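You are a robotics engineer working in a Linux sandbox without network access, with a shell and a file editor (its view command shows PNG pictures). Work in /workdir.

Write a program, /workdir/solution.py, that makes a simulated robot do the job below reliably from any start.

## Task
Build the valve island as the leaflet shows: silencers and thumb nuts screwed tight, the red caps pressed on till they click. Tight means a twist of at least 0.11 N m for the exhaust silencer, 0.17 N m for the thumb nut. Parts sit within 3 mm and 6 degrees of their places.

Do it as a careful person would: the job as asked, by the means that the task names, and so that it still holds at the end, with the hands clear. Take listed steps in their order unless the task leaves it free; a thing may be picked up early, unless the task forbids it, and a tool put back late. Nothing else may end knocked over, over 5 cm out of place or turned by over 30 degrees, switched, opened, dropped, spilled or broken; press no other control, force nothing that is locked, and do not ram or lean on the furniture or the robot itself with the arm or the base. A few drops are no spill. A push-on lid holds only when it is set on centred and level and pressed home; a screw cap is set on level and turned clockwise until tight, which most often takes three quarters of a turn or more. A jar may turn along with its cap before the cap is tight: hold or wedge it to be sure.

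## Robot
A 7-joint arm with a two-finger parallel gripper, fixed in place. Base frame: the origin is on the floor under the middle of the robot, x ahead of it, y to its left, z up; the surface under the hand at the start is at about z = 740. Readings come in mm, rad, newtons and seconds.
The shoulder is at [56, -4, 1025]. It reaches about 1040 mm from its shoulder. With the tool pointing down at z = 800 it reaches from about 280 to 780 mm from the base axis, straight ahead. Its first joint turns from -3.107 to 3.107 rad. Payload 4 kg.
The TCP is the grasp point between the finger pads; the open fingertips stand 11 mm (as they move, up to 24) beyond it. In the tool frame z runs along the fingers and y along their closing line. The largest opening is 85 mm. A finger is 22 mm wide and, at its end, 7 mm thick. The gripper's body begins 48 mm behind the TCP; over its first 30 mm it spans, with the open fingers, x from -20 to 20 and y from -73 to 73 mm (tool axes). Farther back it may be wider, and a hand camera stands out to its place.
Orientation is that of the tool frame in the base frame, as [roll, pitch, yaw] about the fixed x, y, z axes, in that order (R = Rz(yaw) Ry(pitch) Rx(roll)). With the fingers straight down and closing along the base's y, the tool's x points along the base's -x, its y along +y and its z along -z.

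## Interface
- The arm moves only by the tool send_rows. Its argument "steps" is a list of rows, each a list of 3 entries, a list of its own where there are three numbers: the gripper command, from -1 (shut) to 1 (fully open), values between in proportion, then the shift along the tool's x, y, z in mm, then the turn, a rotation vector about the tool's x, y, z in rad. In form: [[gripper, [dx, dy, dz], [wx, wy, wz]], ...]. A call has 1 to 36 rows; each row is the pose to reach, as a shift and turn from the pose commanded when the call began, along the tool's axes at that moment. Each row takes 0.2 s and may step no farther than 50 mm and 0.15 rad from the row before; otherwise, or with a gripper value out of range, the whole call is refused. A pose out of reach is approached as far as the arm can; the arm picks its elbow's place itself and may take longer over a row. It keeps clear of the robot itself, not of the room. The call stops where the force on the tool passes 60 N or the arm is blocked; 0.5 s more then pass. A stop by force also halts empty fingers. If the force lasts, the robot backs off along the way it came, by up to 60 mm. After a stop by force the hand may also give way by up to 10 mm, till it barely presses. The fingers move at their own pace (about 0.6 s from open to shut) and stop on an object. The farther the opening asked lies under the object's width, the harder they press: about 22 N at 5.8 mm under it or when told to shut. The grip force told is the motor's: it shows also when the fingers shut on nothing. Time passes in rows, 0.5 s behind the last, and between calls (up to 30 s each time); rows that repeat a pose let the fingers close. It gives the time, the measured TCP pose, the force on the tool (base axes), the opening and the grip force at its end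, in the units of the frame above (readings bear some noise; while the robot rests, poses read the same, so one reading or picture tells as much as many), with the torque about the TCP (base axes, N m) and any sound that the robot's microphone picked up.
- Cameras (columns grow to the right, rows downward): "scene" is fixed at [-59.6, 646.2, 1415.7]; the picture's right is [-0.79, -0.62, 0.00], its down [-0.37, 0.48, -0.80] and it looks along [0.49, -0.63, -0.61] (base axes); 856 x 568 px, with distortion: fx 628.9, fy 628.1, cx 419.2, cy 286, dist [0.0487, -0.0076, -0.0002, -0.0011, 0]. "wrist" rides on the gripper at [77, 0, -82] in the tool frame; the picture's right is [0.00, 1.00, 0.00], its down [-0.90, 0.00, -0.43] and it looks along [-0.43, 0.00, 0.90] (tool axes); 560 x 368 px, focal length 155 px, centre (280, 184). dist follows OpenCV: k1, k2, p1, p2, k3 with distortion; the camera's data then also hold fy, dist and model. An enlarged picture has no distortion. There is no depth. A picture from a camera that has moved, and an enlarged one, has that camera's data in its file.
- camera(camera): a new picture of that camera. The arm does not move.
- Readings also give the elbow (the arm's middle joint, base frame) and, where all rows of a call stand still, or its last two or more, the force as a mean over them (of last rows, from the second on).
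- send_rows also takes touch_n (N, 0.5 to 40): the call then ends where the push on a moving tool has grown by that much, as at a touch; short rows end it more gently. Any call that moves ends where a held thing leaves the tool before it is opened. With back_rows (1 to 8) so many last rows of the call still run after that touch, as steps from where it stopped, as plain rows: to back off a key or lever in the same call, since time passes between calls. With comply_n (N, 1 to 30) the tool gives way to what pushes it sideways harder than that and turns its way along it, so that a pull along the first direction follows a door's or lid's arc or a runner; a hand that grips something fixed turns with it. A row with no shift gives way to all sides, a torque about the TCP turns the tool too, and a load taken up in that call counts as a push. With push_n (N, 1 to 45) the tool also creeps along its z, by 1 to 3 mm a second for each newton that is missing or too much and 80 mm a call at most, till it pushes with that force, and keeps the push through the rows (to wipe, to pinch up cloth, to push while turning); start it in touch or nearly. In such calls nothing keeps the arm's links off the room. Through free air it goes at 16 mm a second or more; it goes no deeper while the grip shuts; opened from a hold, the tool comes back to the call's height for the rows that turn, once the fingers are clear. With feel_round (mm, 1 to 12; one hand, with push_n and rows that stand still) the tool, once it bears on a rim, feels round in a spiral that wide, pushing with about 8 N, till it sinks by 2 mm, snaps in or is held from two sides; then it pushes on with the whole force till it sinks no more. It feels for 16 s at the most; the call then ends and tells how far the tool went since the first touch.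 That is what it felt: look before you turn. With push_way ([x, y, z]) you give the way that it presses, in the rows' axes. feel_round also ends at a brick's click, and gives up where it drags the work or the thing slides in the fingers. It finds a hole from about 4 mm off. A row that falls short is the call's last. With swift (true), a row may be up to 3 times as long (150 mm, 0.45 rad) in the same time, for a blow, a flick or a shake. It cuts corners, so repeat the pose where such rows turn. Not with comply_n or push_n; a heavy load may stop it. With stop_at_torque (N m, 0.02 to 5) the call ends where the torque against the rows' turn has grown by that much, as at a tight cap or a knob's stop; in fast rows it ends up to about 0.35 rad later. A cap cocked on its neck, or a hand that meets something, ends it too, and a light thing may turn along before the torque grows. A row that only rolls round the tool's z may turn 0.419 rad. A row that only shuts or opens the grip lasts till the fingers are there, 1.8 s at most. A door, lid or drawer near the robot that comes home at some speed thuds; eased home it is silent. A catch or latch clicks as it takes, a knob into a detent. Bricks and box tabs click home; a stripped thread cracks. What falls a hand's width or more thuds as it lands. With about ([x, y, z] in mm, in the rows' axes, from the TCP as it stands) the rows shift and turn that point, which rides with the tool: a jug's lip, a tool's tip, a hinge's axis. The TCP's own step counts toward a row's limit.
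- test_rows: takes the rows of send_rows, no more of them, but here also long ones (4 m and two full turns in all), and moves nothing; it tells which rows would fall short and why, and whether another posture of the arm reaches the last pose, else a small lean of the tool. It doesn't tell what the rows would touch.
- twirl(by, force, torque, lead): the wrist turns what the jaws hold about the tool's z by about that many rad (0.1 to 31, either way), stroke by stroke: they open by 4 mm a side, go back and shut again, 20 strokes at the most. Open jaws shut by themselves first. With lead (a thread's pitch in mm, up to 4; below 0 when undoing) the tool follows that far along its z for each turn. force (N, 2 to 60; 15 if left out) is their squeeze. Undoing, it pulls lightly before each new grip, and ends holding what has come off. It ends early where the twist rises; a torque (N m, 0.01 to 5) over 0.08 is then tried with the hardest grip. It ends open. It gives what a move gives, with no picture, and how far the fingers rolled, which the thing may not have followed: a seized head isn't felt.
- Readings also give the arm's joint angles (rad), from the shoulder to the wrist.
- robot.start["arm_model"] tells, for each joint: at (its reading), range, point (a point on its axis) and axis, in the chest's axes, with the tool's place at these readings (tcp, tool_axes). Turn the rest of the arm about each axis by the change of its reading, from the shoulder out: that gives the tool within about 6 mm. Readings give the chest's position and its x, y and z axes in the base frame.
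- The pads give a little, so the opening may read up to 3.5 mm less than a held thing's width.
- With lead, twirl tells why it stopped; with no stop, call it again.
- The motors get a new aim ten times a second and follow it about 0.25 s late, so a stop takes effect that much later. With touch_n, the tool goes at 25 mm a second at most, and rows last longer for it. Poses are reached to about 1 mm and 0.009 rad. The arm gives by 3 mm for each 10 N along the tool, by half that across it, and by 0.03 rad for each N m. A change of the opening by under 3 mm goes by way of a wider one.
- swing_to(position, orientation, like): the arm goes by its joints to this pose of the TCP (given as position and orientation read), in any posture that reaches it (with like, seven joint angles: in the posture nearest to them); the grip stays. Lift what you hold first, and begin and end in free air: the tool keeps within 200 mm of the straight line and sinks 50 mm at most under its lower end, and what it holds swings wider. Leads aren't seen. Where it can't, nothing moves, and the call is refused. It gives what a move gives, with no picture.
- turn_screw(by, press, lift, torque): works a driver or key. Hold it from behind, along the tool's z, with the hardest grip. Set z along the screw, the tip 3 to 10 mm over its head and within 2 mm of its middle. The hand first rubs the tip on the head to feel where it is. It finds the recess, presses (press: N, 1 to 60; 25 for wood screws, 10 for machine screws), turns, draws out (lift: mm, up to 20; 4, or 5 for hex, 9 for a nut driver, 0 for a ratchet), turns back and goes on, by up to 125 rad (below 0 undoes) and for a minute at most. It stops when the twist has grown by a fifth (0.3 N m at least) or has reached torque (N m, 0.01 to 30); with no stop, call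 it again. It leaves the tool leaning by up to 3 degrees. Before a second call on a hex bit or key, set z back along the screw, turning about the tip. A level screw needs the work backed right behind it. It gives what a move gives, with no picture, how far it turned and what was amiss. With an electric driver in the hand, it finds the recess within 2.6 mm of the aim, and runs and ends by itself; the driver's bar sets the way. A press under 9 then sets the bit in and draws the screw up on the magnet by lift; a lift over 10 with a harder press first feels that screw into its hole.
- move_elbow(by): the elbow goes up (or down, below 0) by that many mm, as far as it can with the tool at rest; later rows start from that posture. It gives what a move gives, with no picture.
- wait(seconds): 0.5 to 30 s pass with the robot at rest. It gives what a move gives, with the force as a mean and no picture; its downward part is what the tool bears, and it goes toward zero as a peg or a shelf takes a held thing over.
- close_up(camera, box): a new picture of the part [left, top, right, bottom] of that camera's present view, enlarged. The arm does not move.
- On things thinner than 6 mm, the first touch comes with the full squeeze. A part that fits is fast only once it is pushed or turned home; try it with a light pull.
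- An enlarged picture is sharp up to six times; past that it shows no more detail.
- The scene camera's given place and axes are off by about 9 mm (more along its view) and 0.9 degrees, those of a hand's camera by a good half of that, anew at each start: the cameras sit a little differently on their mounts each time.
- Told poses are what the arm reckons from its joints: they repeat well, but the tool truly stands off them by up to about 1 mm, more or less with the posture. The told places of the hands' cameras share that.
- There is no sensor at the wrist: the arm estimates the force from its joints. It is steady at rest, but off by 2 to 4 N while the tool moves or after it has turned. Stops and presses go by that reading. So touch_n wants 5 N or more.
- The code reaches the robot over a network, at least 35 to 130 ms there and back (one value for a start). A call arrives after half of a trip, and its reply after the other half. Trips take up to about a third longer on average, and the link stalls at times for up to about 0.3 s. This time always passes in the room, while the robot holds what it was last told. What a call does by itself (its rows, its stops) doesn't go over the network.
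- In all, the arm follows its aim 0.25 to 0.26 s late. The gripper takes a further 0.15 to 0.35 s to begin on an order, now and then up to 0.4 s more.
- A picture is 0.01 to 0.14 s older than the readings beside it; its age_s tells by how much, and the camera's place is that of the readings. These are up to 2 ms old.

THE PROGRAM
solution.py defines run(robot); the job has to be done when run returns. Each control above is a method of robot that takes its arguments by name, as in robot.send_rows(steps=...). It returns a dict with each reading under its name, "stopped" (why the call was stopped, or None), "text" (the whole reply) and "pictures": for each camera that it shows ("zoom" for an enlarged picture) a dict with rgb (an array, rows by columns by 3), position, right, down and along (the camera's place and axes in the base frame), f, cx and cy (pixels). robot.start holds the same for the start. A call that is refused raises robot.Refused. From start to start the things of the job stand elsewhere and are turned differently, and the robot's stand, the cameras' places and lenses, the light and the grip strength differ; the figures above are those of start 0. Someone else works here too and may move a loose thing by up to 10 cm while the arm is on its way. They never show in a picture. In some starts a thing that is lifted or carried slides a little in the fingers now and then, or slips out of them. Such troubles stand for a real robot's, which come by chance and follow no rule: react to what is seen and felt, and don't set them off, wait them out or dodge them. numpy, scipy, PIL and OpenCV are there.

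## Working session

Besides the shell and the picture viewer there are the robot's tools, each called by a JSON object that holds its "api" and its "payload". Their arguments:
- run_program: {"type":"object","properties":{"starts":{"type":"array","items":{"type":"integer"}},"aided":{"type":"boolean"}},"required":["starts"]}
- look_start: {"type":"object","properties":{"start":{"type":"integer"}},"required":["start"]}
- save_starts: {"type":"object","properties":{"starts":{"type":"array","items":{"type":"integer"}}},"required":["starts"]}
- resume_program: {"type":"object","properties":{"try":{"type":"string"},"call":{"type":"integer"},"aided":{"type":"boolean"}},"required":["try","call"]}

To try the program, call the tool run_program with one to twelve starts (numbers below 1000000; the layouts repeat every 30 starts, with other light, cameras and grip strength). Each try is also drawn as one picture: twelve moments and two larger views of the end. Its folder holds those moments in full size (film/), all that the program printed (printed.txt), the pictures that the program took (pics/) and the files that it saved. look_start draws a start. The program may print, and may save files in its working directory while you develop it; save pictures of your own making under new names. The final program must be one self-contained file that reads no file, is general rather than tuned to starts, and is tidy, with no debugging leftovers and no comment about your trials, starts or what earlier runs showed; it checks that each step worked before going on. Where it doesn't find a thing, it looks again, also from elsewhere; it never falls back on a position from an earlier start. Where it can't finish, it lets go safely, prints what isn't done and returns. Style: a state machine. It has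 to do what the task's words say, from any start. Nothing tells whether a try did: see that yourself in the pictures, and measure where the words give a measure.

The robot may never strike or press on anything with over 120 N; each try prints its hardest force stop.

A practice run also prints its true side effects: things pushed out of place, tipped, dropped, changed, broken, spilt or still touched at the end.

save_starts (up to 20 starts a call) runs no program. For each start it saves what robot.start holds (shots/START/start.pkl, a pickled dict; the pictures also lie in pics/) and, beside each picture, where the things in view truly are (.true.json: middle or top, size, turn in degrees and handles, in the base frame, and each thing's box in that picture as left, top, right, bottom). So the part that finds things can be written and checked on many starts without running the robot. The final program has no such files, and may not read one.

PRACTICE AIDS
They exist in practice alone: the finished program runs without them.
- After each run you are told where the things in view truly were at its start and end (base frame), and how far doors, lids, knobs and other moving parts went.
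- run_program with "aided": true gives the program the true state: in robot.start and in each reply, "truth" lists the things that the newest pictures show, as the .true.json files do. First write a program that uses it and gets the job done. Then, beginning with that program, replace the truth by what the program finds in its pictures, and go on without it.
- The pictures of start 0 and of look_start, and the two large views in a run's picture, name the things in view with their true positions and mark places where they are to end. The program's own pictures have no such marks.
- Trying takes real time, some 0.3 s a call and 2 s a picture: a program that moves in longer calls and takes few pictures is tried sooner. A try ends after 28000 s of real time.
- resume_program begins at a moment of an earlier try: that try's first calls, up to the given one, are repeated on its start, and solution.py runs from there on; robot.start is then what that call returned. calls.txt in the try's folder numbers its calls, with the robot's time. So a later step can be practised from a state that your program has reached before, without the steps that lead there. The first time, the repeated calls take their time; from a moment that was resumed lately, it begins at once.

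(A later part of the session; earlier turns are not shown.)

{"api": "run_program", "payload": {"starts": [1,2,3,4], "aided": true}}

```text
start 1: the program ran to its end; ended at 49 s after 54 calls; force stops 0; side effects: none; picture: runs/009_start1/film.png
truly, at the start (base frame, mm): green air valve middle [190.0, 765.0, 771.0], turned -54.0 degrees; solenoid coil middle [376.0, 573.0, 756.0], turned -47.0 degrees; green air valve middle [411.0, 326.0, 771.0], turned -159.0 degrees; solenoid coil middle [162.0, 460.0, 752.0], turned -151.0 degrees; orange air valve middle [249.0, 617.0, 775.0], turned -96.0 degrees; solenoid coil middle [335.0, 375.0, 752.0], turned -64.0 degrees; orange air valve middle [611.0, 467.0, 771.0], turned 118.0 degrees; solenoid coil middle [275.0, 818.0, 752.0], turned 70.0 degrees; blanking block middle [554.0, 196.0, 754.0], turned 161.0 degrees; clamp bar middle [750.0, 186.0, 760.0], turned -53.0 degrees; coil cap middle [293.0, 748.0, 750.0], turned -119.0 degrees; coil cap middle [321.0, 581.0, 750.0], turned 139.0 degrees; coil cap middle [111.0, 691.0, 746.0], turned -79.0 degrees; coil cap middle [37.0, 593.0, 746.0], turned -54.0 degrees; exhaust silencer middle [451.0, 284.0, 761.0], turned 67.0 degrees; thumb nut middle [723.0, 361.0, 749.0], turned 23.0 degrees
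truly, at the end (base frame, mm): green air valve middle [190.0, 765.0, 771.0], turned -54.0 degrees; solenoid coil middle [376.0, 573.0, 756.0], turned -47.0 degrees; green air valve middle [411.0, 326.0, 771.0], turned -159.0 degrees; solenoid coil middle [162.0, 460.0, 752.0], turned -151.0 degrees; orange air valve middle [249.0, 617.0, 775.0], turned -96.0 degrees; solenoid coil middle [335.0, 375.0, 752.0], turned -64.0 degrees; orange air valve middle [611.0, 467.0, 771.0], turned 118.0 degrees; solenoid coil middle [275.0, 818.0, 752.0], turned 70.0 degrees; blanking block middle [554.0, 196.0, 754.0], turned 161.0 degrees; clamp bar middle [750.0, 186.0, 760.0], turned -53.0 degrees; coil cap middle [293.0, 748.0, 750.0], turned -119.0 degrees; coil cap middle [321.0, 581.0, 750.0], turned 139.0 degrees; coil cap middle [111.0, 691.0, 746.0], turned -79.0 degrees; coil cap middle [37.0, 593.0, 746.0], turned -54.0 degrees; exhaust silencer middle [451.0, 284.0, 761.0], turned 67.0 degrees; thumb nut middle [723.0, 361.0, 749.0], turned 23.0 degrees
 0.   -0.04 -0.    0.02  0.   -0.01] 2.8
True 0  [ 0.1 -0.4 -0.8] [-0.005 -0.001 -0.001] [-0.07  0.   -0.15  0.    0.11 -0.02 -0.06] 4.3
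True 0  [ 0.2 -0.3 -0.7] [-0.001 -0.001 -0.002] [ 0.12  0.    0.22  0.   -0.14  0.04  0.11] 7.6
True 0  [-0.3 -0.  -0.1] [-0.001 -0.003  0.001] [ 0.3   0.04  0.51  0.01 -0.35 -0.04  0.29] 9.4
True 0  [ 0.4 -0.4  0.2] [ 0.001  0.004 -0.003] [ 0.21  0.02  0.44  0.01 -0.29  0.09  0.19] 14.0
True 0  [-0.2  0.4 -0.1] [ 0.002 -0.    -0.002] [ 0.   -0.    0.04  0.01 -0.03 -0.    0.01] 18.5
True 0  [-0.4 -0.  -0.9] [0.006 0.002 0.001] [ 0.   -0.    0.02 -0.   -0.02  0.    0.01] 21.4
True 8  [ 0.3  0.3 -0.2] [0.006 0.002 0.001] [ 0.    0.01  0.03 -0.02 -0.03  0.01  0.01] 24.1
True 0  [-0.2 -0.5 -0.4] [-0.004 -0.002 -0.004] [ 0.08  0.    0.13  0.   -0.09  0.01  0.07] 26.4
True 0  [-0.  -0.2  0.3] [-0.002 -0.004 -0.004] [ 0.07  0.    0.12 -0.   -0.09  0.01  0.08] 27.6
True 0  [ 0.2  0.1 -0.1] [-0.002  0.001  0.003] [ 0.07 -0.    0.12  0.   -0.08 -0.    0.06] 28.9
True 0  [-0.1  0.4  0. ] [-0.002  0.004 -0.001] [ 0.02 -0.    0.04  0.   -0.02 -0.    0.03] 30.4
True 0  [-0.2  0.3  0.5] [ 0.     0.002 -0.001] [ 0.02 -0.    0.03  0.   -0.03 -0.    0.03] 31.6
True 0  [ 0.1  0.  -0.4] [ 0.     0.004 -0.001] [ 0.02 -0.    0.03  0.   -0.02 -0.    0.02] 32.9
True 0  [-0.2 -0.2 -0.3] [0.002 0.001 0.005] [ 0.01  0.    0.02  0.   -0.02 -0.    0.01] 34.0
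True 0  [-0.3  0.5  0. ] [ 0.002 -0.001 -0.003] [ 0.01  0.    0.02 -0.   -0.01  0.    0.02] 35.3
True 0  [-0.3  0.2 -0.1] [ 0.002 -0.    -0.003] [ 0.    0.    0.01 -0.   -0.01  0.    0.02] 36.5
True 0  [ 0.2 -0.2  0.4] [-0.004 -0.005  0.004] [-0.02  0.01 -0.06 -0.02  0.05  0.01 -0.03] 38.7
True 0  [-0.3 -0.3  0.5] [-0.001 -0.002  0.004] [-0.02  0.   -0.06 -0.    0.05  0.   -0.03] 39.9
True 0  [ 0.6 -0.1  0.7] [-0.001 -0.     0.004] [-0.02  0.01 -0.06 -0.01  0.05  0.   -0.03] 41.1
True 0  [-0.3 -0.4 -0.2] [ 0.002 -0.002  0.001] [-0.03  0.01 -0.08 -0.01  0.07  0.01 -0.03] 42.3
True 0  [-0.2  0.1  0.4] [ 0.002 -0.002  0.002] [-0.04  0.01 -0.08 -0.01  0.07  0.   -0.04] 43.5
True 0  [ 0.2 -0.1 -0.3] [ 0.002 -0.002  0.001] [-0.04  0.01 -0.09 -0.01  0.07  0.01 -0.03] 44.7
True 0  [-0.1  0.4  0.1] [-0.004  0.    -0.002] [-0.04  0.01 -0.11 -0.01  0.09  0.   -0.04] 46.0
True 0  [-0.1  0.3  0.1] [-0.004  0.    -0.002] [-0.03  0.01 -0.08 -0.    0.08  0.   -0.04] 47.3
True 0  [-0.   0.4  0.3] [-0.004  0.    -0.002] [-0.03  0.   -0.09 -0.    0.07  0.   -0.03] 48.5
end 22.756867170333862 56.88780856132507 48.5

start 2: the program ran to its end; ended at 62 s after 65 calls; force stops 0; side effects: none; picture: runs/009_start2/film.png
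truly, at the start (base frame, mm): green air valve middle [236.0, 248.0, 771.0], turned -90.0 degrees; solenoid coil middle [456.0, 511.0, 752.0], turned 72.0 degrees; green air valve middle [235.0, 386.0, 771.0], turned 21.0 degrees; solenoid coil middle [105.0, 375.0, 752.0], turned 158.0 degrees; orange air valve middle [122.0, 563.0, 775.0], turned 137.0 degrees; solenoid coil middle [543.0, 405.0, 752.0], turned -27.0 degrees; orange air valve middle [-30.0, 604.0, 750.0], turned -24.0 degrees; solenoid coil middle [161.0, 650.0, 756.0], turned 47.0 degrees; blanking block middle [524.0, -50.0, 754.0], turned -92.0 degrees; clamp bar middle [633.0, 84.0, 760.0], turned -39.0 degrees; coil cap middle [188.0, 810.0, 746.0], turned -173.0 degrees; coil cap middle [136.0, 617.0, 750.0], turned 130.0 degrees; coil cap middle [160.0, 701.0, 750.0], turned -144.0 degrees; coil cap middle [384.0, 471.0, 746.0], turned 28.0 degrees; exhaust silencer middle [450.0, 156.0, 761.0], turned -31.0 degrees; thumb nut middle [360.0, 234.0, 749.0], turned -141.0 degrees
truly, at the end (base frame, mm): green air valve middle [236.0, 248.0, 771.0], turned -90.0 degrees; solenoid coil middle [456.0, 511.0, 752.0], turned 72.0 degrees; green air valve middle [235.0, 386.0, 771.0], turned 21.0 degrees; solenoid coil middle [105.0, 375.0, 752.0], turned 158.0 degrees; orange air valve middle [122.0, 563.0, 775.0], turned 137.0 degrees; solenoid coil middle [543.0, 405.0, 752.0], turned -27.0 degrees; orange air valve middle [-30.0, 604.0, 750.0], turned -24.0 degrees; solenoid coil middle [161.0, 650.0, 756.0], turned 47.0 degrees; blanking block middle [524.0, -50.0, 754.0], turned -92.0 degrees; clamp bar middle [633.0, 84.0, 760.0], turned -39.0 degrees; coil cap middle [188.0, 810.0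, 746.0], turned -173.0 degrees; coil cap middle [136.0, 617.0, 750.0], turned 130.0 degrees; coil cap middle [160.0, 701.0, 750.0], turned -144.0 degrees; coil cap middle [384.0, 471.0, 746.0], turned 28.0 degrees; thumb nut middle [360.0, 234.0, 749.0], turned -141.0 degrees; thumb nut middle [381.0, 163.0, 749.0], turned -170.0 degrees
 0.07 -0.   -0.03  0.    0.03] 23.6
True 0  [-0.5 -0.   0.2] [ 0.002 -0.002 -0.001] [ 0.03  0.    0.11 -0.01 -0.08  0.01  0.04] 26.8
True 0  [ 0.  -0.3  0.4] [-0.001  0.001  0.001] [ 0.22  0.01  0.33  0.01 -0.2   0.01  0.18] 29.3
True 0  [ 0.4 -0.2  0.7] [-0.001  0.001  0.001] [ 0.2   0.01  0.3   0.01 -0.23  0.02  0.21] 30.6
True 0  [ 0.5 -0.7  0.3] [-0.001  0.001 -0.   ] [ 0.21  0.01  0.32  0.01 -0.19  0.01  0.18] 31.9
True 0  [ 0.4 -0.6 -0.2] [-0.002 -0.002  0.001] [ 0.13  0.01  0.26  0.   -0.19  0.02  0.13] 33.8
True 0  [ 0.2 -0.1 -0.2] [ 0.001 -0.002  0.001] [ 0.12  0.01  0.24  0.   -0.2   0.02  0.14] 35.1
True 0  [ 0.2 -0.1 -0.7] [-0.002 -0.     0.001] [ 0.12  0.    0.25  0.   -0.18  0.02  0.12] 36.3
True 0  [-0.4 -0.1  0.3] [ 0.002  0.007 -0.004] [ 0.13 -0.    0.19  0.01 -0.11 -0.    0.11] 38.1
True 0  [ 0.6 -0.   0.1] [ 0.004  0.005 -0.003] [ 0.12 -0.    0.18  0.01 -0.13  0.    0.13] 39.4
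True 0  [-0.4  0.1  0.1] [ 0.004  0.005 -0.003] [ 0.13 -0.    0.19  0.01 -0.1  -0.    0.11] 40.7
True 0  [-0.1 -0.2  0.1] [-0.004  0.002 -0.001] [ 0.06 -0.    0.08  0.   -0.03 -0.    0.04] 42.0
True 0  [ 0.2  0.2 -0. ] [-0.002 -0.     0.   ] [ 0.06 -0.    0.09 -0.   -0.06  0.    0.06] 43.3
True 0  [-0.1  0.5 -0.5] [0.002 0.    0.001] [ 0.06 -0.    0.09  0.   -0.05  0.    0.05] 44.6
True 0  [-0.3  0.   0.1] [-0.002  0.002 -0.004] [-0.04  0.   -0.04  0.    0.02 -0.   -0.01] 46.0
True 0  [-0.4 -0.2 -0.1] [-0.001  0.    -0.002] [-0.04  0.   -0.04 -0.    0.03  0.   -0.02] 47.2
True 0  [ 0.1  0.4 -0.1] [-0.001  0.002 -0.002] [-0.05  0.   -0.05 -0.    0.02 -0.   -0.01] 48.5
True 0  [ 0.5 -0.3  0.6] [ 0.002 -0.002  0.002] [-0.17  0.02 -0.22 -0.01  0.1   0.   -0.1 ] 50.3
True 0  [-0.1  0.2  0.2] [ 0.002 -0.002  0.002] [-0.16  0.01 -0.2  -0.01  0.14  0.01 -0.13] 51.6
True 0  [ 0.4  0.7 -0.5] [0.002 0.    0.002] [-0.18  0.01 -0.23 -0.01  0.1   0.01 -0.1 ] 52.9
True 0  [-0.1  0.8 -0.2] [ 0.002 -0.002 -0.001] [-0.08  0.01 -0.17 -0.01  0.13  0.01 -0.07] 54.9
True 0  [-0.2  0.2  0.3] [ 0.002 -0.002 -0.001] [-0.08  0.01 -0.17 -0.01  0.14  0.01 -0.08] 56.1
True 0  [ 0.3  0.  -0.1] [ 0.002 -0.    -0.001] [-0.08  0.01 -0.17 -0.01  0.14  0.01 -0.07] 57.4
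True 0  [ 0.2 -0.   0.4] [-0.003  0.    -0.   ] [-0.11  0.02 -0.23 -0.01  0.19  0.01 -0.11] 59.1
True 0  [ 0.2  0.3 -0.2] [-0.003  0.    -0.   ] [-0.11  0.02 -0.23 -0.01  0.2   0.01 -0.12] 60.4
True 0  [ 0.1  0.1 -0.2] [-0.003  0.    -0.   ] [-0.11  0.02 -0.24 -0.01  0.19  0.01 -0.11] 61.7
end 37.89073371887207 71.16308999061584 61.7

start 3: the program ran to its end; ended at 56 s after 59 calls; force stops 0; side effects: none; picture: runs/009_start3/film.png
truly, at the start (base frame, mm): green air valve middle [173.0, 602.0, 775.0], turned -64.0 degrees; solenoid coil middle [123.0, 731.0, 752.0], turned -96.0 degrees; green air valve middle [143.0, 327.0, 771.0], turned 100.0 degrees; solenoid coil middle [383.0, 683.0, 752.0], turned -57.0 degrees; orange air valve middle [231.0, 242.0, 771.0], turned 157.0 degrees; solenoid coil middle [421.0, 428.0, 752.0], turned -121.0 degrees; orange air valve middle [558.0, 362.0, 771.0], turned -145.0 degrees; solenoid coil middle [283.0, 340.0, 752.0], turned 175.0 degrees; blanking block middle [655.0, 335.0, 754.0], turned -160.0 degrees; clamp bar middle [710.0, 49.0, 760.0], turned -60.0 degrees; coil cap middle [41.0, 507.0, 750.0], turned 75.0 degrees; coil cap middle [159.0, 487.0, 750.0], turned -32.0 degrees; coil cap middle [117.0, 585.0, 750.0], turned -58.0 degrees; coil cap middle [38.0, 568.0, 746.0], turned -135.0 degrees; exhaust silencer middle [583.0, 141.0, 761.0], turned -179.0 degrees; thumb nut middle [360.0, 211.0, 749.0], turned 21.0 degrees
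truly, at the end (base frame, mm): green air valve middle [173.0, 602.0, 775.0], turned -64.0 degrees; solenoid coil middle [123.0, 731.0, 752.0], turned -96.0 degrees; green air valve middle [143.0, 327.0, 771.0], turned 100.0 degrees; solenoid coil middle [383.0, 683.0, 752.0], turned -57.0 degrees; orange air valve middle [231.0, 242.0, 771.0], turned 157.0 degrees; solenoid coil middle [421.0, 428.0, 752.0], turned -121.0 degrees; orange air valve middle [558.0, 362.0, 771.0], turned -145.0 degrees; solenoid coil middle [283.0, 340.0, 752.0], turned 175.0 degrees; clamp bar middle [710.0, 49.0, 760.0], turned -60.0 degrees; coil cap middle [41.0, 507.0, 750.0], turned 75.0 degrees; coil cap middle [159.0, 487.0, 750.0], turned -32.0 degrees; coil cap middle [117.0, 585.0, 750.0], turned -58.0 degrees; coil cap middle [38.0, 568.0, 746.0], turned -135.0 degrees; exhaust silencer middle [583.0, 141.0, 761.0], turned -179.0 degrees; thumb nut middle [360.0, 211.0, 749.0], turned 21.0 degrees; exhaust silencer middle [460.0, 173.0, 751.0], turned -148.0 degrees
003] [ 0.3   0.02  0.43  0.01 -0.24 -0.05  0.23] 11.2
True 0  [ 0.1 -0.   0.1] [ 0.001 -0.002 -0.002] [ 0.13  0.    0.22  0.   -0.12  0.04  0.11] 16.0
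True 0  [-0.8 -0.9  0.9] [-0.    -0.002 -0.001] [-0.04  0.   -0.09 -0.    0.06 -0.   -0.03] 19.2
True 0  [-0.2  0.2 -0.1] [-0.     0.    -0.001] [-0.04  0.   -0.06 -0.    0.02  0.   -0.02] 22.1
True 0  [ 0.3 -0.  -0. ] [-0.002  0.    -0.001] [ 0.01  0.    0.03 -0.01 -0.02  0.    0.01] 25.1
True 0  [ 0.7 -0.4  0.4] [-0.001  0.    -0.001] [ 0.04  0.    0.14 -0.01 -0.11  0.01  0.05] 27.4
True 0  [-0.2  0.  -0.5] [-0.001  0.    -0.001] [ 0.05  0.    0.13 -0.   -0.11  0.01  0.06] 28.6
True 0  [ 0.4  0.2 -1. ] [-0.001  0.    -0.001] [ 0.04  0.    0.13 -0.   -0.11  0.01  0.05] 29.8
True 0  [ 0.5 -0.3 -0. ] [ 0.002  0.002 -0.002] [ 0.06 -0.    0.11  0.   -0.08 -0.    0.06] 31.4
True 0  [0.2 0.3 0.4] [0.002 0.002 0.   ] [ 0.05  0.    0.1   0.   -0.08  0.    0.07] 32.6
True 0  [-0.1 -0.  -0.5] [0.002 0.002 0.   ] [ 0.05 -0.    0.1   0.   -0.07  0.    0.06] 33.8
True 0  [-0.6 -0.4 -0.1] [ 0.004 -0.    -0.005] [-0.03  0.   -0.03 -0.    0.01 -0.   -0.  ] 35.8
True 0  [0.  0.1 0.3] [-0.004 -0.002 -0.003] [-0.03  0.   -0.03 -0.    0.02  0.   -0.02] 37.0
True 0  [ 0.1 -0.1 -0.5] [-0.004  0.    -0.003] [-0.03  0.   -0.04 -0.    0.02  0.   -0.01] 38.2
True 0  [ 0.2 -0.   0.8] [ 0.001 -0.003  0.004] [-0.04  0.01 -0.08 -0.01  0.05  0.01 -0.04] 40.2
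True 0  [-0.6  0.3  0. ] [ 0.002 -0.003  0.004] [-0.04  0.01 -0.07 -0.    0.06  0.   -0.04] 41.4
True 0  [ 0.1  0.5 -0.3] [ 0.002 -0.002 -0.004] [-0.05  0.01 -0.08 -0.01  0.06  0.   -0.03] 42.6
True 0  [-0.7  0.3  0.4] [-0.004  0.002  0.003] [-0.14  0.01 -0.16 -0.    0.05 -0.   -0.06] 44.6
True 0  [-0.  -0.   0.5] [-0.004 -0.     0.005] [-0.12  0.01 -0.14 -0.    0.09  0.   -0.1 ] 45.8
True 0  [-0.4  0.  -0.4] [-0.004 -0.     0.003] [-0.15  0.01 -0.17 -0.01  0.05  0.   -0.06] 47.1
True 0  [-0.4 -1.4 -0.1] [-0.001  0.    -0.003] [-0.11  0.02 -0.24 -0.    0.19  0.01 -0.11] 49.9
True 0  [-0.3 -0.5 -0.5] [-0.001  0.002 -0.003] [-0.11  0.01 -0.23 -0.    0.2   0.01 -0.12] 51.1
True 0  [ 0.2 -0.7 -0.5] [ 0.002  0.003 -0.003] [-0.11  0.01 -0.24 -0.    0.19  0.01 -0.1 ] 52.3
True 0  [ 0.1 -0.3  0.1] [0.001 0.    0.001] [-0.2   0.03 -0.32 -0.01  0.21  0.02 -0.17] 54.0
True 0  [0.1 0.6 0.4] [0.001 0.    0.001] [-0.19  0.03 -0.3  -0.01  0.24  0.02 -0.19] 55.2
True 0  [-0.3  0.1 -0.1] [0.001 0.    0.001] [-0.2   0.03 -0.32 -0.01  0.21  0.02 -0.17] 56.5
end 34.00845003128052 65.89828324317932 56.5

start 4: the program ran to its end; ended at 52 s after 55 calls; force stops 0; side effects: none; picture: runs/009_start4/film.png
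truly, at the start (base frame, mm): green air valve middle [268.0, 635.0, 775.0], turned 174.0 degrees; solenoid coil middle [274.0, 345.0, 752.0], turned 65.0 degrees; green air valve middle [409.0, 591.0, 771.0], turned 45.0 degrees; solenoid coil middle [200.0, 624.0, 756.0], turned -150.0 degrees; orange air valve middle [204.0, 736.0, 775.0], turned -136.0 degrees; solenoid coil middle [189.0, 318.0, 752.0], turned 136.0 degrees; orange air valve middle [409.0, 458.0, 771.0], turned 100.0 degrees; solenoid coil middle [142.0, 490.0, 756.0], turned -130.0 degrees; blanking block middle [713.0, 4.0, 754.0], turned -124.0 degrees; clamp bar middle [655.0, 223.0, 760.0], turned -41.0 degrees; coil cap middle [161.0, 660.0, 750.0], turned 40.0 degrees; coil cap middle [8.0, 717.0, 746.0], turned 87.0 degrees; coil cap middle [84.0, 418.0, 746.0], turned 172.0 degrees; coil cap middle [203.0, 248.0, 746.0], turned -125.0 degrees; exhaust silencer middle [550.0, 415.0, 761.0], turned 61.0 degrees; thumb nut middle [795.0, 321.0, 749.0], turned 171.0 degrees
truly, at the end (base frame, mm): green air valve middle [268.0, 635.0, 775.0], turned 174.0 degrees; solenoid coil middle [274.0, 345.0, 752.0], turned 65.0 degrees; green air valve middle [409.0, 591.0, 771.0], turned 45.0 degrees; solenoid coil middle [200.0, 624.0, 756.0], turned -150.0 degrees; orange air valve middle [204.0, 736.0, 775.0], turned -136.0 degrees; solenoid coil middle [189.0, 318.0, 752.0], turned 136.0 degrees; orange air valve middle [409.0, 458.0, 771.0], turned 100.0 degrees; solenoid coil middle [142.0, 490.0, 756.0], turned -130.0 degrees; blanking block middle [713.0, 4.0, 754.0], turned -124.0 degrees; clamp bar middle [655.0, 223.0, 760.0], turned -41.0 degrees; coil cap middle [161.0,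 660.0, 750.0], turned 40.0 degrees; coil cap middle [8.0, 717.0, 746.0], turned 87.0 degrees; coil cap middle [84.0, 418.0, 746.0], turned 172.0 degrees; coil cap middle [203.0, 248.0, 746.0], turned -125.0 degrees; exhaust silencer middle [550.0, 415.0, 761.0], turned 61.0 degrees; thumb nut middle [795.0, 321.0, 749.0], turned 171.0 degrees
03] [ 0.15  0.    0.23  0.   -0.12  0.01  0.11] 3.1
True 0  [-0.1 -0.1  0.2] [-0.001  0.003 -0.003] [ 0.06 -0.    0.11  0.01 -0.07  0.02  0.06] 4.5
True 0  [-0.5  0.1 -0.7] [-0.007 -0.001 -0.002] [ 0.33  0.02  0.48  0.02 -0.23  0.1   0.23] 7.7
True 0  [ 0.8 -0.2  0.4] [0.003 0.002 0.   ] [ 0.37  0.03  0.55  0.01 -0.31 -0.05  0.31] 10.7
True 0  [ 0.2 -0.3  0.3] [-0.001 -0.001 -0.001] [ 0.31  0.03  0.5   0.01 -0.26  0.1   0.23] 15.1
True 0  [ 0.2 -0.1  0.8] [-0.004  0.002  0.004] [ 0.01 -0.    0.02  0.   -0.01 -0.    0.01] 19.6
True 0  [ 0.  0. -0.] [-0.002  0.002  0.004] [ 0.05 -0.    0.09  0.   -0.03 -0.    0.03] 22.5
True 0  [ 0.1  0.4 -0. ] [-0.002 -0.     0.002] [ 0.03 -0.    0.12  0.   -0.09  0.    0.04] 25.6
True 0  [-0.3 -0.4  0.9] [ 0.002  0.002 -0.003] [ 0.09  0.    0.28  0.01 -0.23  0.01  0.11] 27.7
True 0  [-0.4 -0.6 -0.2] [ 0.002  0.002 -0.004] [ 0.1   0.    0.27  0.01 -0.24  0.01  0.12] 28.9
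True 0  [-0.5 -0.3  0.2] [ 0.002  0.002 -0.003] [ 0.09 -0.    0.27  0.01 -0.23  0.01  0.11] 30.1
True 0  [0.3 0.  0.2] [-0.004 -0.002  0.006] [ 0.08  0.    0.22  0.   -0.18  0.01  0.09] 32.2
True 0  [ 0.1 -0.   0.4] [-0.002 -0.002  0.006] [ 0.08  0.    0.21  0.   -0.18  0.01  0.09] 33.5
True 0  [0.7 0.1 0.7] [-0.004 -0.003 -0.003] [ 0.08  0.01  0.21 -0.   -0.17  0.02  0.09] 34.7
True 0  [ 0.4 -0.1 -0.6] [-0.002 -0.     0.001] [ 0.04 -0.    0.09  0.   -0.07  0.    0.04] 37.2
True 0  [-0.1  0.4 -0.1] [0.    0.    0.003] [ 0.04 -0.    0.08  0.   -0.07  0.    0.05] 38.5
True 0  [-0.3  0.2 -0.8] [-0.002 -0.     0.003] [ 0.04 -0.    0.08  0.   -0.06  0.    0.04] 39.7
True 0  [ 0.  -0.2 -0.2] [ 0.001 -0.002  0.001] [ 0.04 -0.    0.06 -0.   -0.03  0.    0.03] 41.2
True 0  [-0.1 -0.1  0.1] [0.001 0.    0.001] [ 0.03 -0.    0.05  0.   -0.04 -0.    0.04] 42.4
True 0  [-0.5  0.  -0.5] [0.    0.002 0.001] [ 0.03 -0.    0.05  0.   -0.02 -0.    0.03] 43.6
True 0  [ 0.3 -0.4 -0.5] [-0.004  0.002 -0.002] [ 0.   -0.    0.01  0.   -0.   -0.    0.  ] 45.9
True 0  [-0.3  0.4  0.1] [ 0.006 -0.    -0.001] [-0.01 -0.   -0.    0.   -0.01 -0.    0.01] 47.1
True 0  [-0.7 -0.3 -0.8] [ 0.006 -0.    -0.003] [-0.01 -0.   -0.    0.   -0.   -0.    0.01] 48.3
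True 0  [-0.7 -0.3 -0.3] [ 0.001 -0.002 -0.003] [-0.01  0.   -0.03 -0.    0.03  0.   -0.  ] 49.8
True 0  [-0.3 -0.2 -0.4] [ 0.002 -0.004 -0.003] [-0.01  0.   -0.04 -0.    0.03  0.01 -0.01] 51.0
True 0  [ 0.4  0.2 -0.2] [ 0.002 -0.002 -0.003] [-0.01  0.   -0.04 -0.01  0.03  0.01 -0.  ] 52.3
end 26.529590129852295 58.00745677947998 52.3
```

```bash
cd /workdir; grep -h -E "begin|^end" runs/0*_start[1-4]/printed.txt
```

```text
begin 9965.869061231613
end 22.756867170333862 56.88780856132507 48.5
begin 9966.72764635086
end 37.89073371887207 71.16308999061584 61.7
begin 9968.110169887543
end 34.00845003128052 65.89828324317932 56.5
begin 9968.522135257721
end 26.529590129852295 58.00745677947998 52.3
```

```bash
cd /workdir; sed -i 's/^        print(ok,k,a.stopped.*/        if not ok: print(ok,k,a.stopped,e[:3,3].round(1))/' tmp/collect.py; cat src/a_base.py src/c_arm.py tmp/collect.py > solution.py
```

```text
(no output)
```

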